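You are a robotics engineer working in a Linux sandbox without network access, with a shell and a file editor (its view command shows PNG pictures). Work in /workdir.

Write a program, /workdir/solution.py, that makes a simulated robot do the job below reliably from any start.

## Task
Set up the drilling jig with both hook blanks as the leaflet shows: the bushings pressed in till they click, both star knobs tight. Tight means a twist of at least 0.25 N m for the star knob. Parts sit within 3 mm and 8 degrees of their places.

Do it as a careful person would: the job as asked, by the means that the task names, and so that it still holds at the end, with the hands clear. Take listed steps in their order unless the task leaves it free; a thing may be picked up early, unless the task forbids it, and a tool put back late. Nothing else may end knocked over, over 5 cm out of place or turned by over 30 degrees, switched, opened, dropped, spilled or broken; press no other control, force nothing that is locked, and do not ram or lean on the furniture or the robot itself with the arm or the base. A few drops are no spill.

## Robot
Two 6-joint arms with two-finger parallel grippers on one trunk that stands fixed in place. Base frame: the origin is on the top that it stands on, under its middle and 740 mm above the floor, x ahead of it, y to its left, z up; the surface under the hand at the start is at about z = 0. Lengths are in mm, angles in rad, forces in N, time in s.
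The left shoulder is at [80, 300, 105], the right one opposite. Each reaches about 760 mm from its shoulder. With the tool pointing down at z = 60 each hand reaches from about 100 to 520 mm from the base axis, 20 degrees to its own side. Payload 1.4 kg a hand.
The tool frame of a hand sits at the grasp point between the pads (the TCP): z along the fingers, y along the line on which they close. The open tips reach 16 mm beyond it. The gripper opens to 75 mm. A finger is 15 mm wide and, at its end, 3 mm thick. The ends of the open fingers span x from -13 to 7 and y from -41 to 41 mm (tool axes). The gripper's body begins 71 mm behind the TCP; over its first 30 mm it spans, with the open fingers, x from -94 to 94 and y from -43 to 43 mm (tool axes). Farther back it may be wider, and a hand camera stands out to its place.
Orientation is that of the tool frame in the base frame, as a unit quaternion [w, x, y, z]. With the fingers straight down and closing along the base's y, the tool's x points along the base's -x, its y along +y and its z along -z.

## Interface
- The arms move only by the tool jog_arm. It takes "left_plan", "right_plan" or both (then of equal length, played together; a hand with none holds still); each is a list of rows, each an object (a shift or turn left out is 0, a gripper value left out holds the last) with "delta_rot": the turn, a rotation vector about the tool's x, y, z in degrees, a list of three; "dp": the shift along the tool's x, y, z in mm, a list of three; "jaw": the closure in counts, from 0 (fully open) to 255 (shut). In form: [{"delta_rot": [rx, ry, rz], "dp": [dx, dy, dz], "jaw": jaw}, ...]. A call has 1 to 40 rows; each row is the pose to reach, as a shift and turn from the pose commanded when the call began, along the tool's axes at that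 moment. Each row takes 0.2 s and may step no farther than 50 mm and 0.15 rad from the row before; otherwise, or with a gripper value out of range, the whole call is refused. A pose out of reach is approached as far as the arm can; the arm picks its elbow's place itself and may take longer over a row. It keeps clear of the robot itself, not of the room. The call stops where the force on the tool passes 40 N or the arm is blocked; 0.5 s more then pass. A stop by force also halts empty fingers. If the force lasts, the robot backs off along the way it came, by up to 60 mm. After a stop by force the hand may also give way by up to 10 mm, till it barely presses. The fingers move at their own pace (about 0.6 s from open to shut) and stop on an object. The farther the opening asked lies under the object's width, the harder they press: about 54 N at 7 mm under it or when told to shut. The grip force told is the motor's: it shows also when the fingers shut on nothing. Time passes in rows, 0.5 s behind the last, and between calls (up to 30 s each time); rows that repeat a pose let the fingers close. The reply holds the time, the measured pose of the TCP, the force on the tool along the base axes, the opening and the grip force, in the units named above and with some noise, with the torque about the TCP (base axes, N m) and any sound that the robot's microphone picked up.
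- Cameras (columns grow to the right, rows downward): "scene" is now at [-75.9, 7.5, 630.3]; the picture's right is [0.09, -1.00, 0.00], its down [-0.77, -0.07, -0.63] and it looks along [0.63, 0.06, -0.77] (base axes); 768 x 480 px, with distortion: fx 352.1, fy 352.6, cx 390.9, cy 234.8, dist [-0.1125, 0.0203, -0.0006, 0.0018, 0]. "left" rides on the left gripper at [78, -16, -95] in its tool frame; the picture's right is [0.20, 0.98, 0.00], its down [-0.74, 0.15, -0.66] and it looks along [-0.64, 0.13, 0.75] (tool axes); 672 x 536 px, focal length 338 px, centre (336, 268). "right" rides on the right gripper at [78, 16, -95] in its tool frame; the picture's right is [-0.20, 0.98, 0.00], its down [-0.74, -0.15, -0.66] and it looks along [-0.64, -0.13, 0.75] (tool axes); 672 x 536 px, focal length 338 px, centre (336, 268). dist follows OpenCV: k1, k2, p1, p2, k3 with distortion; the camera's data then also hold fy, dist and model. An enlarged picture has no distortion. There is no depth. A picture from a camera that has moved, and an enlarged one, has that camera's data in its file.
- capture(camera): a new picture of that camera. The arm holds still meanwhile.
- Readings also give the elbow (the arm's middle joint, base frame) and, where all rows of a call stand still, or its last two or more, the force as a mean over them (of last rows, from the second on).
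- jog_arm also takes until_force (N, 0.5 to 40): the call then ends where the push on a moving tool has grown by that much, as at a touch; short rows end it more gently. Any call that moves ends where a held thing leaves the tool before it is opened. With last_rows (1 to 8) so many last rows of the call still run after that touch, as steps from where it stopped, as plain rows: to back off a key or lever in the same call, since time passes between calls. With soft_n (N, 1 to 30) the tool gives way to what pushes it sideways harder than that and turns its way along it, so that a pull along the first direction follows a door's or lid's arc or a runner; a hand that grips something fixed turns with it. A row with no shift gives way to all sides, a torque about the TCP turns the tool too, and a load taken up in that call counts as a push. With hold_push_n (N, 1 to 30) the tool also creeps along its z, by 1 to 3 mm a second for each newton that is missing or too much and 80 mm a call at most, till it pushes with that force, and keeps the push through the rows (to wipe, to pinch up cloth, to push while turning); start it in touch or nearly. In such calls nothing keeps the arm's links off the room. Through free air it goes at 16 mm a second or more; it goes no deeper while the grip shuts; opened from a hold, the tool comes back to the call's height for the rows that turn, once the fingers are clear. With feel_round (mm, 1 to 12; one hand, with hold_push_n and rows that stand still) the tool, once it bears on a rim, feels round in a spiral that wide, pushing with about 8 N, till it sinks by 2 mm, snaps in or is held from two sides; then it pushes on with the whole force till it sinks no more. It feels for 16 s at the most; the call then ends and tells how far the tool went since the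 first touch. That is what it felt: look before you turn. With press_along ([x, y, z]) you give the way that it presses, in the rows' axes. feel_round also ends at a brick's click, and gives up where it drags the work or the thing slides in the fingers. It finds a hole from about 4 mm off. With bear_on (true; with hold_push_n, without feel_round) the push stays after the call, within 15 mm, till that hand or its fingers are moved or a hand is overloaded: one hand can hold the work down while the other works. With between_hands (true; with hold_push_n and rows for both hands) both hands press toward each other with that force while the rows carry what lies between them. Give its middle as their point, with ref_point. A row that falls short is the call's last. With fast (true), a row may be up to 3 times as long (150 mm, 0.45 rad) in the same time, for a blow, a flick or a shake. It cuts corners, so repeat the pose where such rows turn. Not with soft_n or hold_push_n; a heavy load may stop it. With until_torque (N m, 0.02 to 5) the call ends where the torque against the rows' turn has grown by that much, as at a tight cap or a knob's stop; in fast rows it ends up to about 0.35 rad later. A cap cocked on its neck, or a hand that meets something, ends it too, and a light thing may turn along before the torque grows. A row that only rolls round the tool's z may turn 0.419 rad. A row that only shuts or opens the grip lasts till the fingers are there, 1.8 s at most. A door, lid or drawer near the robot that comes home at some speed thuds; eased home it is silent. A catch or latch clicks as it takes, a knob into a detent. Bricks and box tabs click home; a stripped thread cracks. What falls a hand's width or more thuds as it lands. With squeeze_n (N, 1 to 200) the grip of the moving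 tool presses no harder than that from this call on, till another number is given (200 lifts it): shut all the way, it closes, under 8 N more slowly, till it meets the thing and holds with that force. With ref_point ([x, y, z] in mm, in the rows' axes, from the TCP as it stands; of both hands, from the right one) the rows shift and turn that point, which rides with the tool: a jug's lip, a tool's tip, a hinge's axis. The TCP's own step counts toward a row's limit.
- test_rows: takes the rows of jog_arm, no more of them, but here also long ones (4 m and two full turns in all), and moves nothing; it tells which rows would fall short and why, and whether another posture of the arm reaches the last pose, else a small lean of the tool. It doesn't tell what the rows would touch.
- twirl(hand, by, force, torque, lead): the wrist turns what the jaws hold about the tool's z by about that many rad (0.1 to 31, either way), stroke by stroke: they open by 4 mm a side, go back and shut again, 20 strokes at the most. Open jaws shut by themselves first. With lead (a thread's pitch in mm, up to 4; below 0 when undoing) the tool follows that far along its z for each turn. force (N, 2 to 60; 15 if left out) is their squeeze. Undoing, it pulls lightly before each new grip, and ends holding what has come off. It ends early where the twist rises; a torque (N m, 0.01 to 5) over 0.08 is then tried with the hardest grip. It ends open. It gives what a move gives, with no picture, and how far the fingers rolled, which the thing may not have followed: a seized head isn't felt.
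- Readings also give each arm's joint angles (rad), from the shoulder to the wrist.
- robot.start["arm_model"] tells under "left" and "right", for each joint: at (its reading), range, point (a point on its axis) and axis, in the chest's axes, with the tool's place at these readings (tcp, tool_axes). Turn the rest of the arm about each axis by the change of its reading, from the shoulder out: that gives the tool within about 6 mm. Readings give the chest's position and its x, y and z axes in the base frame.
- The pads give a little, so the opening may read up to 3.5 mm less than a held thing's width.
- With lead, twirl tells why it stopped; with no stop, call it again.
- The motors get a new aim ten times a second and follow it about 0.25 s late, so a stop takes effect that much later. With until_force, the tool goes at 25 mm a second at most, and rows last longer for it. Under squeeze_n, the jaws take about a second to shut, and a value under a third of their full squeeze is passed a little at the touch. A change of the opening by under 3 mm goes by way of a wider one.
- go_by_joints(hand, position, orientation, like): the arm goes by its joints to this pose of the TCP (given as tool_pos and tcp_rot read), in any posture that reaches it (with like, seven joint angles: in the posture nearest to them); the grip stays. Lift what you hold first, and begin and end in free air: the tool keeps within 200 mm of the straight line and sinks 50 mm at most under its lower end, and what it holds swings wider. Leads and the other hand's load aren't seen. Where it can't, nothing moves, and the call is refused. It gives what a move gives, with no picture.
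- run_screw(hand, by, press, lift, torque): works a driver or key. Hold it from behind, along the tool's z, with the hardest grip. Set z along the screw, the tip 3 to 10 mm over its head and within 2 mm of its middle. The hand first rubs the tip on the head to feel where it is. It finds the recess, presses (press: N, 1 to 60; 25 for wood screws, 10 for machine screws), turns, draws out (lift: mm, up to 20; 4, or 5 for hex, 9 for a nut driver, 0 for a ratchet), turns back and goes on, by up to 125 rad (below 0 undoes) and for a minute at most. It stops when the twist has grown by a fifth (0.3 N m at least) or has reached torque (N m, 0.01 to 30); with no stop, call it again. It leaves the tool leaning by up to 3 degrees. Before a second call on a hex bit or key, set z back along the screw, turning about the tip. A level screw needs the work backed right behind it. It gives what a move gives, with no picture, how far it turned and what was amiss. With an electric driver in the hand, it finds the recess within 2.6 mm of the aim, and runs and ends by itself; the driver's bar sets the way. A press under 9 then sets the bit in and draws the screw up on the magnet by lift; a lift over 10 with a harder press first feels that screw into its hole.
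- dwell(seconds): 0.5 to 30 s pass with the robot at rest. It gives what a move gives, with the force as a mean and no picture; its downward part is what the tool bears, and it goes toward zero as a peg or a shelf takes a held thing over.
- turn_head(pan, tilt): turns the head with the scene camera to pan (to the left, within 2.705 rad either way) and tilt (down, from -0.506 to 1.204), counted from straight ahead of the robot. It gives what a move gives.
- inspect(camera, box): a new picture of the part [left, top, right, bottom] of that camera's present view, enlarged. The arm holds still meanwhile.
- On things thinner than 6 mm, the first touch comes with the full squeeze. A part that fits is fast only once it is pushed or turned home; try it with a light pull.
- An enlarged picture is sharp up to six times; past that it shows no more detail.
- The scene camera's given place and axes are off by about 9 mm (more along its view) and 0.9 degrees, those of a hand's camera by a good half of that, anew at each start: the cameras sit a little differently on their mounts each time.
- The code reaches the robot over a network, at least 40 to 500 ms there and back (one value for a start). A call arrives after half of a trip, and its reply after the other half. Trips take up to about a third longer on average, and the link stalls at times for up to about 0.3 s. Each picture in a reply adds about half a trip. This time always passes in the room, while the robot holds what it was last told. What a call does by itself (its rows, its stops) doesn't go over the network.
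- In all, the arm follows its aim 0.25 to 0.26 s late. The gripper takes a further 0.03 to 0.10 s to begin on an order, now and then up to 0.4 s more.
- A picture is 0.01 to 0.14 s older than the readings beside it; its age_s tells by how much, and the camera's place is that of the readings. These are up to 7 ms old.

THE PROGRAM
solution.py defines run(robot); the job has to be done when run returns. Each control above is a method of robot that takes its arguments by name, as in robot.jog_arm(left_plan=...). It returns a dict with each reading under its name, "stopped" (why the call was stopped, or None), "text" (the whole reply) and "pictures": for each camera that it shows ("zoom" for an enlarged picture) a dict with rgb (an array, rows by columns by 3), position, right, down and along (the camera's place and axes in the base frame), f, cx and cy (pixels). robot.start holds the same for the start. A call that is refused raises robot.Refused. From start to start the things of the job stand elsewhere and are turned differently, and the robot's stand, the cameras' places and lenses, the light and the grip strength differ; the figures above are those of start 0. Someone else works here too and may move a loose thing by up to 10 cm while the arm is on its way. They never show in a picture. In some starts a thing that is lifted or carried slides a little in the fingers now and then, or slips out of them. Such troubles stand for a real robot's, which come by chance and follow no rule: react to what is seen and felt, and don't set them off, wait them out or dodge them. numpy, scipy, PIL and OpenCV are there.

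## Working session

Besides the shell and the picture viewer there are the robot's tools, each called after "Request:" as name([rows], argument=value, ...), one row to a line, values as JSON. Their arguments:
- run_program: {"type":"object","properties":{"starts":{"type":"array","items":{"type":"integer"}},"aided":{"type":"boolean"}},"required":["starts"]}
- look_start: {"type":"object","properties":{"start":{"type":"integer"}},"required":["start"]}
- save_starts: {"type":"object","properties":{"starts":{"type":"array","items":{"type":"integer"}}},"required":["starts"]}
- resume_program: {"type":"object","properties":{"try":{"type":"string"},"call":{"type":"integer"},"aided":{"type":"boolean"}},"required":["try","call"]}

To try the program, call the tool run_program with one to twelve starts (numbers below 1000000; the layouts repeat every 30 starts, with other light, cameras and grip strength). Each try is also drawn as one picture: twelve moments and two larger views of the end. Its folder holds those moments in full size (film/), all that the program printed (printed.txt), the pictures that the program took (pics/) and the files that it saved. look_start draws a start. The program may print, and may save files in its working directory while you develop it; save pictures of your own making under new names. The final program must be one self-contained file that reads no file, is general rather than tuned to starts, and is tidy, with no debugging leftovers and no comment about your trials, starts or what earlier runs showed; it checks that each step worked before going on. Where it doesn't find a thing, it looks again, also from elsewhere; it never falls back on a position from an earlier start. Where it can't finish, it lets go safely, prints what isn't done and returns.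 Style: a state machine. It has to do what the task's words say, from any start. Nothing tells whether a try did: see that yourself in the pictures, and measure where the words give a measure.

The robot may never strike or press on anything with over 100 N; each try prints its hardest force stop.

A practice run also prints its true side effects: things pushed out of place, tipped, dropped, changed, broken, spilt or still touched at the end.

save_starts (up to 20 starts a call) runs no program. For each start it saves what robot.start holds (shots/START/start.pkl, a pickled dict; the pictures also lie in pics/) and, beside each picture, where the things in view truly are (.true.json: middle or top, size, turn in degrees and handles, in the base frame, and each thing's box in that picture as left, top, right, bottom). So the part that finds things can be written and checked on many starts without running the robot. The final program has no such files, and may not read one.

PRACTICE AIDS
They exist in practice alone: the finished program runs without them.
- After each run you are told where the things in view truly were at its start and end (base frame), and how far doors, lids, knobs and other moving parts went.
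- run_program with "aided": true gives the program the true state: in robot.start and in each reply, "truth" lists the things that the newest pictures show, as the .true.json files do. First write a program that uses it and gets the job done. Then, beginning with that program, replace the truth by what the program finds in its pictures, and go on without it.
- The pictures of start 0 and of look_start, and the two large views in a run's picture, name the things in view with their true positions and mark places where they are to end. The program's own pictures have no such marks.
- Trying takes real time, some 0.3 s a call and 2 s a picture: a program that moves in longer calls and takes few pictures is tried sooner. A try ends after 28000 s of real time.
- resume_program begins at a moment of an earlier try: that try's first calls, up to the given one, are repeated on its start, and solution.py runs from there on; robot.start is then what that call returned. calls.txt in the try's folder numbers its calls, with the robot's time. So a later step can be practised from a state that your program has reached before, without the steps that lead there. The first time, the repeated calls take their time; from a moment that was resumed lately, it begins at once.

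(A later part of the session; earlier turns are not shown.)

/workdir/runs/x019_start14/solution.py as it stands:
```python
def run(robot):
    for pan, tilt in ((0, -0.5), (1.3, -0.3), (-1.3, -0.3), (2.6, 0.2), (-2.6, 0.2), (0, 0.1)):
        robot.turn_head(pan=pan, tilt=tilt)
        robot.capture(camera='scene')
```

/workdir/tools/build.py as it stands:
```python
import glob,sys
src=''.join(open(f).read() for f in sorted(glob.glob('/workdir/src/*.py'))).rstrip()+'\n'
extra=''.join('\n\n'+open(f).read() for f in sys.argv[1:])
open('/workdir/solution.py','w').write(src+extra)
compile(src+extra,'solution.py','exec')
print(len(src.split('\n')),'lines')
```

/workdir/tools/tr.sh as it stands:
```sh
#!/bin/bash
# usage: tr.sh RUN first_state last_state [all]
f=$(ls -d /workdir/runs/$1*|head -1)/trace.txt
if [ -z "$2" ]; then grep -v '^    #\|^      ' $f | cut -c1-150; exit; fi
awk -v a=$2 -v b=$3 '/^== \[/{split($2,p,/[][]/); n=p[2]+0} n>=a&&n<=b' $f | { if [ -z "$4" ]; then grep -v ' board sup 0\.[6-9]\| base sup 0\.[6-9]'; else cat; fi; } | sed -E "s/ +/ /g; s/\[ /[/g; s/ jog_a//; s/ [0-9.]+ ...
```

```bash
cd /workdir && cat tools/seq.sh && cat dev/pedestal.py && cat src/j_job.py
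```

```text
#!/bin/bash
# usage: seq.sh RUN -> short state sequence of every start
for d in /workdir/runs/$1_start*; do echo "== ${d##*start}: $(grep '^== \[' $d/trace.txt | awk '{s=$6; if (s=="GRASP") {s="G"; if ($0 ~ /\(0, -8, 0\) 0/) s="Gweb"}; print s}' | tr '\n' ' ' | sed 's/CHOOSE //g; s/APPROACH/A/g; s/CARRY/C/g; s/INSERT/I/g; s/CHECK/K/g; s/SURVEY/S/g; s/EXAMINE/E/g; s/RECOVER/R/g; s/SET_DOWN/D/g; s/RUN_DOWN/W/g; s/TIGHTEN/T/g; s/ //g') $(grep -c BUG $d/trace.txt | sed 's/^0$//')"; grep DROP $d/trace.txt; done
# ---- development only: first draw a blank close to the left pedestal, to practise getting it back
RNG, DONE = np.random.default_rng(time.time_ns() % 2 ** 32), []
_choose = Job.choose
def choose(self):
    w = self.world; B = w.things['post'].pose
    if w.seats[2].done: return State.FINISH
    if w.seats[0].done and not DONE:
        DONE.append(1); self.seat = w.seats[1]
        part = self.part = min(w.loose(BLANK), key=lambda p: p.pose[0, 3]); P = self.planner = Planner(w, self.arms, part, self.seat); T = part.pose
        want = (apply(B, (RNG.uniform(122, 130), RNG.uniform(295, 312), 0)) - T[:3, 3]) * (1, 1, 0)
        for k, along in itertools.product((1, .9, .8, .7, .6), (0.4, -0.4)):
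            move = pose(want * k); spot = T[:3, 3] + T[:3, X] * (1, 1, 0) * along * 70 + UP * 9.4 + T[:3, Y] * -8
            try: arm, tool = P.pointing(spot, TIP, 0, range(-48, 49, 8), (np.eye(4), pose(want * k / 2), move))
            except NoWay: continue
            print(' DROP', k, along, arm.name, tool[:3, 2], want)
            self.use(arm); self.hover(arm, shift(z=5) @ tool); arm.press(4, [arm.joints] * 8); arm.press(4, arm.solve(between(arm.tool, move @ arm.tool, 20)))
            arm.rise(35, pace=10, may_touch=True); part.pose = move @ part.pose
            break
    return _choose(self)
Job.choose = choose
PATIENCE = 9

# ---------------------------------------------------------------------------
# The job
# ---------------------------------------------------------------------------

State = enum.Enum('State', 'ORIENT SURVEY CHOOSE SEARCH EXAMINE DRAG APPROACH GRASP HAND_OVER CARRY '
                           'SET_DOWN INSERT CHECK PRESS RUN_DOWN TIGHTEN RECOVER GIVE_UP FINISH END')

PATIENCE = 14       # how often a state may come up within one step of the leaflet
HEAD_POSES = ((0.0, 0.86), (0.2, 0.8), (-0.2, 0.8), (0.0, 0.95))
SPIRALS = ((3.0, 3), (3.8, 4), (4.6, 5), (5.6, 6))     # radius and rounds
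ASTRAY = 7.0        # a part this far beside its seat is aimed anew
TIGHT_TWIST = 0.55  # as read, which leaves room for the joints' friction in the reading


def vantage(arm, bearing, radius, height, spin):
    """A posture with the fingers down, given from the arm's pedestal."""
    foot = pose(arm.model.site[:3, 3] * (1, 1, 0))
    return arm.above(foot @ turn(Z, bearing) @ shift(radius, 0, height) @ turn(Z, spin) @ turn(Y, 180 * DEG), 0)


def screwed(knob, angle):
    """The displacement of a knob that is turned down its stud by an angle, or by each of many."""
    spin = turn(Z, -angle)
    spin[..., Z, 3] = -LEAD * angle
    return pose(knob[:3, 3]) @ spin @ pose(-knob[:3, 3])


class Job:
    def __init__(self, robot):
        self.link, self.world = Link(robot), World()
        self.arms = [Arm(self.link, 'left', 1), Arm(self.link, 'right', -1)]
        self.sight = Sight(self.link, self.world, self.arms)
        self.seat = self.part = self.planner = self.transfer = self.arm = None
        self.oriented = False
        self.visits = Counter()

    def run(self, state=State.ORIENT):
        while state is not State.END:
            self.visits[state] += 1
            if self.visits[state] > PATIENCE:
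                state = State.GIVE_UP
            try:
                state = getattr(self, state.name.lower())()
            except FAILURES as trouble:
                print(f'{state.name.lower()}: {trouble}')
                self.note_mishap(state)
                state = State.RECOVER

    # States

    def orient(self):
        """Find the board and the leaflet, and learn the errors of each arm."""
        for arm in self.arms:
            arm.follow([PARKED], jaw=FULL_OPENING)
        self.sight.locate_board(*HEAD_POSES[(self.visits[State.ORIENT] - 1) % len(HEAD_POSES)])
        for arm in self.arms:
            outward = self.world.things['base'].pose[:3, 3] - arm.model.site[:3, 3]
            for spin in (40 * DEG, -40 * DEG):
                arm.travel(vantage(arm, math.atan2(outward[Y], outward[X]), 240, 150, spin * arm.side), self.world.terrain())
                if not arm.model.sightings:
                    self.sight.locate_fingers(arm)
                self.sight.look(arm)
            if not arm.model.sightings:
                raise Trouble(f'the {arm.name} camera does not show the board')
            self.park(arm)
        self.oriented = True
        return State.SURVEY

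    def survey(self):
        """Look over the whole table for the loose parts."""
        self.use(None)
        self.sight.survey()
        return State.CHOOSE

    def choose(self):
        """Take the next seat of the leaflet, and a loose part and a grip for it.

        A pop is the sound of a bushing that leaves its catch, so the bushings then come up again.
        """
        if self.link.pops:
            self.link.pops = 0
            for seat in self.world.seats:
                if seat.kind is BUSHING:
                    seat.done = seat.fast = False
        self.seat = next((seat for seat in self.world.seats if not seat.done), None)
        if not self.seat:
            return State.TIGHTEN
        if self.seat.part:
            return State.RUN_DOWN if self.seat.kind is KNOB else State.PRESS
        parts = self.world.loose(self.seat.kind)
        if not parts:
            return State.SEARCH
        # The part in work comes first, then one that has fallen onto the jig.
        parts.sort(key=lambda part: (part is self.part, part.pose[Z, 3] > BASE_TOP + 4, part.pose[Y, 3]), reverse=True)
        for part in parts:
            self.part, self.planner = part, Planner(self.world, self.arms, part, self.seat)
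            self.transfer = self.planner.transfer()
            if self.transfer:
                return State.APPROACH
        return State.EXAMINE

    def search(self):
        """Look with the hands' cameras where the scene camera cannot see."""
        kind = self.seat.kind
        for radius, spins, bearings in ((190, (75, -75), (-35, 35)), (330, (0,), (-70, -35, 0, 35, 70))):
            for arm in self.arms[::-1]:
                self.use(arm)
                for bearing, spin in itertools.product(bearings, spins):
                    with contextlib.suppress(NoWay):
                        arm.travel(vantage(arm, bearing * DEG, radius, 190, spin * DEG), self.world.terrain())
                        self.sight.take_stock([self.sight.look(arm)], kind, arm)
                    if self.world.loose(kind):
                        return State.CHOOSE
        print(f'No {kind.name} is to be seen.')
        return State.SURVEY if self.visits[State.SEARCH] < 3 else State.GIVE_UP

    def examine(self):
        """Look closely, each time from another side, at a part for which no grip has been found."""
        arm, tool = self.planner.pointing(self.part.pose[:3, 3], 110, FULL_OPENING, range(-45, 46, 15))
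        arm.mishaps.append(tool)
        self.use(arm).travel(arm.solve(tool), self.world.terrain(), FULL_OPENING)
        self.sight.locate(arm, self.part)
        return State.CHOOSE if self.visits[State.EXAMINE] < 2 or self.planner.transfer() else State.DRAG

    def drag(self):
        """Lay the shut fingertips on a part that they cannot get round, and draw it to where they can."""
        arm, tool, move = self.planner.drag()
        self.hover(arm, shift(z=self.part.kind.highest(self.part.pose) + 5 - apply(tool, UP * TIP)[Z]) @ tool)
        arm.press(4, [arm.joints] * 8)
        arm.press(4, arm.solve(between(arm.tool, move @ arm.tool, 15)))
        arm.rise(35, pace=10, may_touch=True)
        return State.SURVEY

    def approach(self):
        """Hover over the part and locate it closely; the best grip may then be another."""
        part, earlier = self.part, self.transfer
        arm = self.use(earlier.arm)
        arm.travel(arm.above(earlier.pick, part.kind.clearance(part.pose) + 35), self.world.terrain(), earlier.opening)
        self.sight.locate(arm, part)
        if self.part_sits():
            return State.CHECK
        self.transfer = self.planner.transfer(earlier)
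        if not self.transfer:
            return State.EXAMINE
        distance, angle = gap(self.transfer.pick, earlier.pick)
        same = self.transfer.arm is arm and self.transfer.opening == earlier.opening
        return State.GRASP if same and distance < 20 and angle < 25 * DEG else State.APPROACH

    def grasp(self):
        """Go down to the part, shut the fingers on it and lift it."""
        arm, part = self.arm, self.part
        rise, on_part = part.kind.clearance(part.pose), inv(part.pose) @ self.transfer.pick
        arm.glide(withdrawn(self.transfer.pick, rise))
        slant = 0.2 if np.abs(part.pose[Z, :3]).max() > 0.9999 else 2
        if not self.sight.refit(arm, self.sight.close_up(arm, part), part, (2, 2, 0.3 + slant / 3, slant, slant, 2)):
            return State.APPROACH
        pick = part.pose @ on_part
        arm.settle(withdrawn(pick, rise), 3)
        if arm.glide(pick, pace=8, may_touch=True, until_force=14) and gap(arm.tool, pick)[0] > 4:
            raise Trouble(f'the fingers met something on their way to the {part.kind.name}')
        arm.settle(pick, 1.5)
        arm.set_jaw(0)
        if not self.grips_part():
            raise Trouble(f'the fingers shut to {arm.width:.1f} mm on the {part.kind.name}')
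        arm.held, arm.hold = part, turn(Z, self.transfer.skew) @ inv(arm.tool) @ part.pose
        arm.rise(max(rise, self.depth_of_part()), pace=12)
        self.sight.check_hold(arm)
        return State.HAND_OVER if self.transfer.goal is Goal.HAND else State.CARRY

    def hand_over(self):
        """Let the other hand take an overturned part by its face."""
        giver = self.arm
        offer, transfer = self.planner.meeting(giver)
        giver.travel(giver.solve(offer), self.terrain_for(giver))
        self.sight.check_hold(giver)
        taker, on_part = transfer.arm, inv(offer @ giver.hold) @ transfer.pick
        taker.travel(taker.solve(transfer.pick @ shift(z=-STAND_OFF)), self.terrain_for(taker), FULL_OPENING)
        try:
            self.take_over(giver, transfer, on_part)
        finally:
            self.draw_back(giver if self.arm is taker else taker)
        self.sight.check_hold(taker)
        return State.CARRY

    def carry(self):
        """Bring the part over its seat, or over the place where it is to be put down."""
        arm, final = self.arm, self.transfer.goal is Goal.SEAT
        goal = self.over_seat(self.seat.entry + 6) if final else shift(z=15) @ self.transfer.put
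        arm.travel(arm.above(goal, 8), self.world.terrain(without=self.part))
        arm.glide(goal, pace=10)
        return State.INSERT if final else State.SET_DOWN

    def set_down(self):
        """Put the part on the ground, to be taken up with another grip."""
        arm, part = self.arm, self.part
        self.sight.look(arm)
        self.sight.check_hold(arm)
        drop = self.planner.terrain.room(apply(part.pose, part.kind.shape.vertices), 0, 0)
        arm.glide(shift(z=-drop) @ arm.tool, pace=5, may_touch=True, until_force=8)
        self.let_go()
        return State.CHOOSE

    def insert(self):
        """Feel the part into the mouth of its seat, and push it down."""
        arm, seat, part = self.arm, self.seat, self.part
        clicks = self.link.clicks
        self.aim()
        if not (self.find_mouth() and self.slide_down()):
            arm.rise(max(seat.entry - self.misfit(part.pose)[1], 0) + 8, pace=6)
            if self.visits[State.INSERT] % 4 == 0:
                raise Trouble(f'the {seat.name} does not go in from this grip')
            return State.INSERT
        if part.kind is BUSHING:
            seat.fast = self.click_home(clicks, (10,))
        if part.kind is KNOB:
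            self.start_thread()
        self.let_go()
        return State.CHECK

    def check(self):
        """See whether the part sits in its seat."""
        arm, seat, part = self.arm, self.seat, self.part
        rest = seat.let_go if part.kind is KNOB else 0
        left_at, goal = part.pose, shift(z=rest) @ part.kind.nearest_twin(self.world.seat_pose(seat), part.pose)
        part.pose = goal
        view = self.sight.look(arm)
        self.locate_jig(view)
        # A blank's outline tells little of its height, but one that is too high would seem to lie aside.
        doubt = (2, 2, 0.3, 0.5, 0.5, 2) if part.kind is BLANK else (1.5, 1.5, 2.5, 2, 2, 2)
        seen = self.sight.refit(arm, view if part.kind.long else self.sight.close_up(arm, part), part, doubt)
        if not (seat.fast or seen and self.part_sits()):
            part.pose = part.pose if seen else left_at
            self.sight.locate(arm, part)
            if not self.part_sits():
                print(f'The {seat.name} is not in its place yet.')
                return State.CHOOSE
        above = self.misfit(part.pose)[1]
        part.pose = pose((*part.pose[:2, 3], goal[Z, 3])) @ turn(Z, heading(part.pose))
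        seat.part = part
        # A bushing that stays flush under the fingertips' push has clicked unheard.
        presses = self.visits[State.PRESS]
        if part.kind is KNOB or part.kind is BUSHING and not seat.fast and not (presses and above < min(presses, 2.5)):
            return State.CHOOSE
        return self.step_done()

    def press(self):
        """Push a bushing home with the shut fingertips."""
        seat, part = self.seat, self.seat.part
        self.part, self.planner = part, Planner(self.world, self.arms, part, seat)
        arm, tool = self.planner.pointing(part.pose[:3, 3] + UP * part.kind.size[Z] / 2, TIP, 0, range(-24, 25, 8))
        self.hover(arm, shift(z=6) @ tool @ shift(-1))
        clicks = self.link.clicks
        seat.fast = self.click_home(clicks, (4, 10, 18, 28))
        arm.rise(30, pace=10)
        arm.set_jaw(FULL_OPENING / 2)
        seat.part = None
        return State.CHECK

    def run_down(self):
        """Screw a knob down to just over the bar, which would tip if only one knob bore on it."""
        self.wind(self.seat, max(self.height_of(self.seat) - 0.9, 0.2))
        return self.step_done() if self.height_of(self.seat) < 3.5 else State.RUN_DOWN

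    def tighten(self):
        """Tighten the knobs in turn, till neither gives any more."""
        knobs = [seat for seat in self.world.seats[::-1] if seat.kind is KNOB]
        self.seat = next((seat for seat in knobs if not seat.fast), None)
        if not self.seat:
            return State.FINISH
        angle, tight = self.wind(self.seat, max(self.height_of(self.seat), 0) + 2.5, home=True)
        if angle > 0.6:
            for seat in knobs:
                seat.fast = False
        self.seat.fast = tight and self.height_of(self.seat) < 2.5
        return State.CHOOSE

    def recover(self):
        """Get the hand clear, put down what it holds, and look at the table anew."""
        if not self.oriented:
            return State.ORIENT
        arm = self.arm
        if arm and arm.held and self.grips_part():
            self.use(arm).rise(max(self.depth_of_part(), 0), pace=8)
            self.transfer = self.planner.way_out(self.transfer)
            return State.CARRY
        if arm and arm.held:
            self.world.remove(arm.held)
            arm.held = None
        if arm:
            arm.set_jaw(min(max(arm.width + 12, 30), FULL_OPENING), may_touch=True)
            if arm.tool[Z, 3] < 110:
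                arm.rise(25, pace=8, may_touch=True)
        return State.SURVEY

    def give_up(self):
        """Lower what is held till it touches, let go and draw back."""
        arm = self.arm
        with contextlib.suppress(*FAILURES):
            if arm and arm.held:
                arm.glide(shift(z=-arm.held.kind.lowest(arm.held.pose)) @ arm.tool, pace=5, may_touch=True, until_force=10)
        with contextlib.suppress(*FAILURES):
            if arm and arm.held:
                self.let_go()
        return State.FINISH

    def finish(self):
        """Take the hands clear and report."""
        with contextlib.suppress(*FAILURES):
            self.use(None)
        undone = [f'the {seat.name} is not ' + ('in place' if not seat.part else 'tight' if seat.kind is KNOB else 'pressed home')
                  for seat in self.world.seats if not seat.done or seat.kind is KNOB and not seat.fast]
        print(f'Not done: {"; ".join(undone)}.' if undone else 'The jig is set up.')
        return State.END

    # Parts of the states

    def step_done(self):
        self.seat.done = True
        for record in (self.visits, self.sight.phantoms, *(arm.mishaps for arm in self.arms)):
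            record.clear()
        return State.CHOOSE

    def note_mishap(self, state):
        """Make the next try differ from the one that failed."""
        if self.transfer and state in (State.APPROACH, State.GRASP, State.HAND_OVER):
            self.transfer.arm.mishaps.append(self.transfer.pick)
        elif state in (State.CARRY, State.SET_DOWN, State.INSERT) and self.grips_part():
            self.arm.mishaps.append(self.transfer.put)
        elif state is State.EXAMINE:
            self.sight.forget(self.part)
        elif state is State.RUN_DOWN and self.visits[state] % 3 == 0:
            self.seat.part = None

    def terrain_for(self, arm):
        """All that an arm may meet, the other arm included unless it is parked."""
        others = [other.limb_bodies() for other in self.arms if other is not arm and not other.parked]
        return self.world.terrain(arm.held, *others)

    def park(self, arm):
        if not arm.parked:
            arm.travel(PARKED, self.terrain_for(arm), jaw=FULL_OPENING)

    def use(self, arm):
        """Only one arm works at a time."""
        for other in self.arms:
            if other is not arm:
                self.park(other)
        self.arm = arm
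        return arm

    def hover(self, arm, tool):
        """Bring the shut fingertips to a pose just over a part."""
        self.use(arm).travel(arm.above(tool, 20), self.world.terrain(), 0)
        self.sight.look(arm)
        arm.glide(tool, pace=8)
        arm.settle(tool, 1)

    def grips_part(self):
        return self.transfer.pinch.fits(self.arm.width)

    def depth_of_part(self):
        """How far the part has to rise to be clear of all that is round it."""
        return -self.planner.terrain.room(apply(self.part.pose, self.part.kind.bulk), 2, 8)

    def let_go(self):
        arm, part = self.arm, self.part
        arm.held = None
        arm.set_jaw(self.transfer.opening)
        arm.rise(part.kind.clearance(part.pose), pace=10)
        arm.follow([arm.above(arm.tool, 20)])

    def take_over(self, giver, transfer, on_part):
        """Steer the other hand onto the offered part and shut it."""
        taker, part = transfer.arm, self.part
        for back, doubt in ((STAND_OFF / 2, (7, 7, 7, 3, 3, 3)), (0, (2, 2, 2, 1.5, 1.5, 1.5))):
            if not self.sight.refit(taker, self.sight.capture(taker), part, doubt):
                raise Trouble(f'the {part.kind.name} is not seen in the other hand')
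            taker.glide(part.pose @ on_part @ shift(z=1.5 - back), pace=8)
        taker.set_jaw(0)
        if not transfer.pinch.fits(taker.width):
            raise Trouble(f'the fingers shut to {taker.width:.1f} mm on the {part.kind.name}')
        giver.held, taker.held, taker.hold = None, part, inv(taker.tool) @ part.pose
        self.arm, self.transfer = taker, replace(transfer, pick=transfer.put)

    def draw_back(self, arm):
        """Open a hand and take it away from the part that the other hand holds."""
        arm.set_jaw(FULL_OPENING, may_touch=True)
        ahead = apply(inv(arm.tool), self.part.pose[:3, 3])[Z]
        arm.glide(arm.tool @ shift(z=min(ahead - STAND_OFF, 0)), pace=15, may_touch=True)
        self.park(arm)

    def over_seat(self, height):
        """The tool's pose that holds the part so high over its seat."""
        goal = self.part.kind.nearest_twin(self.world.seat_pose(self.seat), self.transfer.put @ self.arm.hold)
        return shift(z=height) @ goal @ inv(self.arm.hold)

    def misfit(self, T):
        """By how much a pose of the part lies, at most, beside and over its seat."""
        kind = self.part.kind
        miss = apply(T, kind.bulk) - apply(kind.nearest_twin(self.world.seat_pose(self.seat), T), kind.bulk)
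        return norm(miss[:, :2], axis=1).max(), miss[:, Z].max()

    def part_sits(self):
        """Whether the part lies in its seat, if only loosely."""
        return np.all(np.less(self.misfit(self.part.pose), self.seat.leeway))

    def height_of(self, seat):
        return (seat.part.pose - self.world.seat_pose(seat))[Z, 3]

    def locate_jig(self, view):
        """The jig has some play in its cleats, and each part in the jig."""
        world, sideways = self.world, (0.7, 0.7, 0.02, 0.01, 0.01, 0.3)
        self.sight.refit(self.arm, view, world.things['base'], sideways, riders=world.seated())
        if self.seat.host != 'base':
            self.sight.refit(self.arm, view, world.host(self.seat), sideways)

    def aim(self):
        """Steer the part close over its seat."""
        arm, seat = self.arm, self.seat
        for _ in range(3):
            arm.jog(arm.spiral(arm.tool, *SPIRALS[0]), may_touch=True)
            self.locate_jig(self.sight.look(arm))
            self.sight.check_hold(arm)
            goal = self.over_seat(seat.entry + 5)
            distance, angle = gap(goal, arm.tool)
            if distance < 5 and angle * self.part.kind.radius < 3:
                break
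            arm.glide(goal, pace=8)

    def find_mouth(self):
        """Circle on the rim with a light touch, aiming anew after each spiral. Tells whether the part has entered."""
        arm, seat = self.arm, self.seat
        centre = self.over_seat(seat.entry + 1.5)
        for spiral in SPIRALS:
            arm.press(1.5, arm.spiral(centre, *spiral))
            borne = self.sight.borne_pose(arm)
            aside, above = self.misfit(borne)
            if aside > ASTRAY or above < seat.entry - 2.4:
                return aside <= ASTRAY
            move = self.part.kind.nearest_twin(self.world.seat_pose(seat), borne) @ inv(borne)
            middle = borne[:3, 3]
            centre = about(middle, UP * heading(move), (apply(move, middle) - middle) * (1, 1, 0)) @ arm.tool
        return False

    def slide_down(self):
        """Push the part on, wriggling it past whatever it catches on. Tells whether it is near its place."""
        arm, seat, stalls, stalled = self.arm, self.seat, 0, False
        while stalls < 3:
            height, swing = arm.tool[Z, 3], (2 + stalls) * DEG if seat.kind.long else 0
            arm.press(1.5 if stalled else 4, arm.spiral(arm.tool, 2 + 1.5 * stalls, 2 + stalls, swing))
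            stalled = height - arm.tool[Z, 3] < 1.5
            stalls += stalled
            if self.misfit(self.part.pose)[1] < seat.let_go + 2.5 + 2 * stalls:
                break
        aside, above = self.misfit(self.sight.borne_pose(arm))
        return aside < ASTRAY and above < min(seat.entry - 2.4, seat.let_go + 8)

    def click_home(self, clicks, forces):
        """Press ever harder till one more click is heard, then ease off. Tells whether it was heard."""
        arm = self.arm
        for force in forces:
            if self.link.clicks == clicks:
                arm.press(force, [arm.joints] * 6)
        arm.press(1.5, [arm.joints] * 5)
        return self.link.clicks > clicks

    def start_thread(self):
        """Give the held knob its first turn, as far as the wrist allows."""
        arm = self.arm
        postures = arm.solve(screwed(self.part.pose, np.arange(1, 13) * STROKE_STEP) @ arm.tool)
        arm.jog(postures[np.cumprod(arm.slack(postures) > 0.06) > 0], may_touch=True, until_torque=0.35)

    def wind(self, seat, depth, home=False):
        """Screw a knob down by a depth, or till it resists. Tells how far it turned, and if it was turned home."""
        knob, terrain = seat.part, self.world.terrain(without=seat.part)
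        arm, stroke = plan_stroke(sorted(self.arms, key=lambda arm: arm is not self.arm), terrain, knob.pose)
        self.use(arm).travel(arm.above(knob.pose @ stroke[0], 35), self.world.terrain(), KNOB_OPENING)
        self.locate_jig(self.sight.look(arm))
        knob.pose = pose((*self.world.seat_pose(seat)[:2, 3], knob.pose[Z, 3]), knob.pose[:3, :3])
        arm.glide(knob.pose @ stroke[0], pace=8)
        step = STROKE_STEP / 2 if home else STROKE_STEP
        wanted, turned, ended = depth / LEAD, 0.0, False
        for _ in range(40):
            arm.set_jaw(0)
            if not 30 < arm.width < 44:
                raise Trouble(f'the fingers shut to {arm.width:.1f} mm on the {seat.name}')
            angles = np.arange(0, min((len(stroke) - 2) * STROKE_STEP, wanted - turned) + step, step)
            tools = screwed(knob.pose, angles) @ arm.tool
            if arm.jog(arm.solve(tools[1:]), may_touch=True, until_torque=0.4):
                ended = not home or self.strain_knob(knob)
            angle = angles[np.argmin(gap(tools, arm.tool)[1])]
            knob.pose, turned = shift(z=-LEAD * angle) @ knob.pose, turned + angle
            arm.set_jaw(KNOB_OPENING, may_touch=True)
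            if ended or turned > wanted - step:
                break
            arm.jog(arm.solve(knob.pose @ stroke[:round(angle / STROKE_STEP) + 1:2])[::-1], fast=True)
        arm.rise(35, pace=12)
        self.sight.look(arm)
        if not self.sight.refit(arm, self.sight.close_up(arm, knob), knob, (0.7, 0.7, 2, 0.1, 0.1, 8), spins=KNOB.spins):
            raise Trouble(f'the {seat.name} is not seen on its stud')
        return turned, ended

    def strain_knob(self, knob):
        """Turn on by small steps, reading the twist at rest. Tells whether it has become tight."""
        arm = self.arm
        for _ in range(10):
            posture = arm.solve(screwed(knob.pose, 0.03) @ arm.tool)
            if arm.twist > TIGHT_TWIST or arm.slack(posture) < 0.02:
                break
            arm.jog([posture], may_touch=True)
        return arm.twist > TIGHT_TWIST


def run(robot):
    Job(robot).run()
```

```bash
cd /workdir && bash tools/tr.sh 040 | head -150
```

```text
== [0] call 0 t0 ORIENT  
== [1] call 16 t40 SURVEY  
== [2] call 19 t40 CHOOSE  
== [3] call 19 t40 APPROACH nest plate left lean 8 skew 0 pinch (-2, 0, 0) 1 SEAT
   misfit [345.1 -10. ]
== [4] call 21 t76 GRASP nest plate left lean 8 skew 0 pinch (-2, 0, 0) 1 SEAT
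== [5] call 28 t84 CARRY nest plate 
== [6] call 30 t90 INSERT nest plate 
   misfit [ 1.2 32.3]
   misfit [ 0.9 14. ]
   misfit [0.6 6.8]
   misfit [0.4 6.6]
   misfit [0.4 9.3]
== [7] call 42 t113 CHECK nest plate 
   misfit [0.6 0.6]
   misfit [0.6 0.6]
 DROP 1 -0.4 left [-0.62 -0.17 -0.77] [-27.93  69.62  -0.  ]
== [8] call 52 t127 CHOOSE left blank 
== [9] call 52 t127 APPROACH left blank left lean -45 skew 0 pinch (-25, -8, 4.5) 1 GROUND
   misfit [274.8 -29.1]
== [10] call 60 t136 APPROACH left blank left lean 0 skew 0 pinch (25, 0, 4.5) 1 GROUND
   misfit [275.  -29.2]
== [11] call 68 t145 APPROACH left blank right lean 30 skew 0 pinch (25, 0, 4.5) 1 GROUND
   misfit [275.3 -29.1]
== [12] call 76 t161 GRASP left blank right lean 38 skew 0 pinch (25, 0, 4.5) 1 GROUND
== [13] call 84 t171 CARRY left blank 
== [14] call 87 t175 SET_DOWN left blank 
== [15] call 93 t180 CHOOSE left blank 
== [16] call 93 t180 APPROACH left blank left lean 1 skew 0 pinch (-6, -8, 4.5) 1 SEAT
   misfit [194.4 -18. ]
== [17] call 97 t191 GRASP left blank left lean -0 skew 0 pinch (-6, -8, 4.5) 1 SEAT
== [18] call 104 t199 CARRY left blank 
carry: the left arm was stopped: stopped in row 8 (left hand): the held thing left the tool; the commanded pose is now the measured one
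== [19] call 105 t202 RECOVER left blank 
== [20] call 106 t203 SURVEY left blank 
== [21] call 110 t208 CHOOSE left blank 
== [22] call 110 t208 APPROACH left blank left lean 11 skew 0 pinch (-6, -8, 4.5) 1 SEAT
   misfit [363.5 -11.2]
== [23] call 113 t238 GRASP left blank left lean 10 skew 0 pinch (-6, -8, 4.5) 1 SEAT
== [24] call 120 t247 CARRY left blank 
== [25] call 122 t252 INSERT left blank 
   misfit [1.5 7.4]
   misfit [0.4 0.7]
   misfit [ 0.4 -0.3]
   misfit [0.7 1.1]
== [26] call 134 t275 CHECK left blank 
   misfit [1.3 0.1]
   misfit [1.3 0.1]
== [27] call 136 t275 CHOOSE left blank 
== [28] call 136 t275 APPROACH right blank left lean 8 skew 0 pinch (-6, -8, 4.5) 1 SEAT
   misfit [223.4 -18.2]
== [29] call 139 t278 GRASP right blank left lean 8 skew 0 pinch (-6, -8, 4.5) 1 SEAT
== [30] call 147 t287 CARRY right blank 
== [31] call 149 t292 INSERT right blank 
   misfit [3.1 7.9]
   misfit [2.1 8. ]
   misfit [0.6 7.6]
   misfit [1.5 1. ]
   misfit [ 0.9 -0.8]
   misfit [1.5 0.6]
== [32] call 165 t331 CHECK right blank 
   misfit [ 1.  -0.1]
   misfit [ 1.  -0.1]
== [33] call 167 t331 FINISH right blank 
Not done: the guide bar is not in place; the left bushing is not in place; the right bushing is not in place; the left knob is not in place; the right
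left errors [ 9.02 -0.04 -3.02] [ 0.18 -0.89  0.15  0.64 -0.38  2.51  0.11 -1.51] mount [ 78.14 -16.04 -95.83]
right errors [-7.09 -1.65  2.03] [-0.78 -1.09  0.24  0.24  0.15 -2.29 -0.37 -1.71] mount [ 67.8   16.48 -86.81]
```

```bash
cd /workdir && python tools/build.py dev/log.py && wc -l solution.py && python -c "import ast;ast.parse(open('solution.py').read())" && cat dev/log.py
```

```text
2319 lines
2433 solution.py
# ---- development only: logging
import pickle, time, traceback
np.set_printoptions(precision=2, suppress=True, linewidth=200)
LOG = {'calls': [], 'fits': [], 'states': []}
SHAPES = {id(v): k for k, v in dict(TABLE=TABLE, BOARD=BOARD, FITTINGS=FITTINGS, BASE=BASE, LEAFLET=LEAFLET, LEAFLET_OUTLINE=LEAFLET_OUTLINE, POST=POST, PEDESTAL=PEDESTAL, FOOT=FOOT, PALM=PALM).items()}
SHAPES.update({id(v): f'FINGERS[{k}]' for k, v in FINGERS.items()}); SHAPES.update({id(v): f'LIMBS[{k}]' for k, v in enumerate(LIMBS)})
for _n in ('PLATE', 'BLANK', 'BAR', 'BUSHING', 'KNOB'):
    SHAPES[id(eval(_n))] = _n; SHAPES[id(eval(_n).shape)] = _n + '.shape'
    SHAPES.update({id(g): f'{_n}.grips[{k}]' for k, g in enumerate(eval(_n).grips)})
NOW = {'job': None, 'truth': None}
VERBOSE = True
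say, TRACE = print, []
def print(*a): TRACE.append(' '.join(map(str, a)))
_call = Link.call
def call(self, control, **kw):
    reply = _call(self, control, **kw)
    n = len(LOG['calls']) + 1
    for name, p in reply.get('pictures', {}).items(): p['file'] = f'{n + 1:03d}_{name}.png'
    if reply.get('truth'): NOW['truth'] = reply['truth']
    LOG['calls'].append((control, kw, {k: v for k, v in reply.items() if k not in ('pictures', 'truth')}))
    if control == 'test_rows': print(f'    #{n} test', reply['text'][:60], '...', reply['text'][-70:])
    elif control not in ('capture', 'inspect', 'turn_head') and VERBOSE:
        h = kw.get('hand') or ('left' if 'left_plan' in kw else 'right'); arm = NOW['job'].arms[h == 'right']
        rows = kw.get(h + '_plan', [])
        extra = [l for l in reply['text'].split('\n') if not l.startswith(('time:', 'left_', 'right_', 'chest', 'head', 'left joints', 'right joints', 'truth'))]
        print(f"    #{n} t{reply['time']:.1f} {control[:5]} {h[0]} n{len(rows)}", {k: v for k, v in kw.items() if 'plan' not in k and k != 'press_along'} or '', 'tool', arm.tool[:3, 3], 'F', reply[h + '_wrist_force'], 'Tz', reply[h + '_torque'][2], 'w', arm.width, reply[h + '_grasp_force'], reply['stopped'] or '', ' | '.join(extra)[:400])
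    return reply
Link.call = call
_view = View.__init__
def view_init(self, picture, T):
    _view(self, picture, T); self.meta = {k: v for k, v in picture.items() if k != 'rgb'}
View.__init__ = view_init
def packed(bodies): return {n: (SHAPES.get(id(s)), T.copy()) for n, (s, T) in bodies.items()}
_align = align
def align(views, bodies, names, pivot, sigma, axes=np.eye(3), riders=(), **kw):
    t = time.process_time(); fit = _align(views, bodies, names, pivot, sigma, axes, riders, **kw)
    LOG['fits'].append(dict(views=[(v.meta, v.pose.copy()) for v in views], bodies=packed(bodies), names=list(names), pivot=np.array(pivot, float), sigma=np.array(sigma, float), axes=axes.copy(), riders=list(riders), move=fit.move, support=fit.support, count=fit.count))
    if VERBOSE and names[0] not in ('part', 'leaflet'): print(f"      fit{len(LOG['fits']) - 1} {views[0].meta.get('file')} {names[0]} sup {fit.support:.2f} n{fit.count}", (apply(fit.move, pivot) - pivot) @ axes, rot_vector(fit.move) @ axes / DEG, f'{time.process_time() - t:.1f}s')
    return fit
def freeze(o, seen):
    if isinstance(o, Link): return ('@', 'LINK')
    if isinstance(o, (Planner, Terrain)): return None
    if isinstance(o, Counter): return ('@', 'Counter()')
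    if isinstance(o, View): return ('@view', o.meta, o.pose.copy(), o.rgb.shape)
    if isinstance(o, Goal): return ('@', 'Goal.' + o.name)
    if isinstance(o, State): return ('@', 'State.' + o.name)
    if isinstance(o, (Shape, Kind, Grip)): return ('@', SHAPES[id(o)])
    if isinstance(o, (list, tuple)): return type(o)(freeze(x, seen) for x in o)
    if isinstance(o, dict): return {k: freeze(v, seen) for k, v in o.items()}
    if hasattr(o, '__dict__'):
        if id(o) in seen: return ('@ref', seen[id(o)])
        seen[id(o)] = len(seen)
        return ('@obj', type(o).__name__, seen[id(o)], freeze(o.__dict__, seen))
    return o
def thaw(o, seen, link):
    if isinstance(o, tuple) and o and isinstance(o[0], str) and o[0].startswith('@'):
        if o[0] == '@': return link if o[1] == 'LINK' else eval(o[1])
        if o[0] == '@view': return View({**o[1], 'rgb': np.zeros(o[3])}, o[2])
        if o[0] == '@ref': return seen[o[1]]
        x = seen[o[2]] = object.__new__(eval(o[1])); x.__dict__.update(thaw(o[3], seen, link)); return x
    if isinstance(o, (list, tuple)): return type(o)(thaw(x, seen, link) for x in o)
    if isinstance(o, dict): return {k: thaw(v, seen, link) for k, v in o.items()}
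    return o
def logged(state):
    inner = getattr(Job, state.name.lower())
    def method(self):
        n = len(LOG['calls']); tr = self.transfer
        LOG['states'].append((n, state.name, freeze(self, {}), {k: v for k, v in self.link.readings.items() if k not in ('pictures', 'truth', 'arm_model')}))
        print(f"== [{len(LOG['states']) - 1}] call {n} t{self.link.readings['time']:.0f} {state.name}", self.seat.name if self.seat else '', f'{tr.arm.name} lean {math.degrees(math.atan2(-tr.pick[2, 0], -tr.pick[2, 2])):.0f} skew {tr.skew / DEG:.0f} pinch {tr.pinch.centre} {tr.pinch.axis} {tr.goal.name}' if tr and state.name in ('APPROACH', 'GRASP') else '')
        try: return inner(self)
        except Exception as e:
            if not isinstance(e, Trouble): print('BUG', traceback.format_exc()[-900:].replace('\n', '\n   '))
            raise
    setattr(Job, state.name.lower(), method)
for _s in State:
    if _s is not State.END: logged(_s)
_finds = Finder.finds
def finds(self, *a):
    t = time.process_time(); out = _finds(self, *a)
    LOG.setdefault('finds', []).append(dict(view=(self.view.meta, self.view.pose.copy()), kind=SHAPES[id(self.kind)], colour=MATERIALS[self.colour], bodies=packed(self.bodies), args=a, out=[(f.pose, f.score) for f in out]))
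    print(f"      find{len(LOG['finds']) - 1} {self.view.meta.get('file')} {self.kind.name} {MATERIALS[self.colour]} {time.process_time() - t:.1f}s", *(f"| {f.score:.2f} {f.pose[:3, 3].round(1)} t{math.degrees(math.acos(np.clip(f.pose[2, 2], -1, 1))):.0f} y{heading(f.pose) / DEG:.0f}" for f in out if f.score > .15))
    return out
Finder.finds = finds
_misfit = Job.misfit
def misfit(self, T):
    out = _misfit(self, T); print('   misfit', np.round(out, 1)); return out
Job.misfit = misfit
_wind = Job.wind
def wind(self, seat, depth, **kw):
    z = seat.part.pose[2, 3]; out = _wind(self, seat, depth, **kw); print(' knob', seat.name, round(out[0], 2), out[1], 'counted', round(z - LEAD * out[0], 2), 'seen', seat.part.pose[:3, 3]); return out
Job.wind = wind
RESUME = None
def run(robot):
    NOW['truth'] = robot.start.get('truth')
    job, state = Job(robot), State.ORIENT
    if RESUME:
        import base64, zlib
        n, name, frozen, readings = pickle.loads(zlib.decompress(base64.b64decode(RESUME)))
        link = job.link; link.readings = {**readings, **robot.start}
        fresh = job; job = thaw(frozen, {}, link); state = State[name]
        for a, b in [(job, fresh), (job.sight, fresh.sight), (job.world, fresh.world), *zip(job.arms, fresh.arms), *zip(job.world.seats, fresh.world.seats)]:
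            for k, v in b.__dict__.items(): a.__dict__.setdefault(k, v)
        if job.part and job.seat and job.part.name in job.world.things: job.planner = Planner(job.world, job.arms, job.part, job.seat)
    NOW['job'] = job
    try:
        job.run(state)
    except Exception:
        say(traceback.format_exc()[-600:]); print(traceback.format_exc())
    finally:
        for arm in job.arms: print(arm.name, 'errors', arm.model.errors[:3], arm.model.errors[3:] / DEG, 'mount', arm.mount[:3, 3])
        LOG['world'] = packed(job.world.bodies())
        pickle.dump(LOG, open('log.pkl', 'wb')); open('trace.txt', 'w').write('\n'.join(TRACE) + '\n')
        say(' / '.join(t[:110] for t in TRACE if not t.startswith((' ', '==', 'left errors', 'right errors')))[-700:])
```

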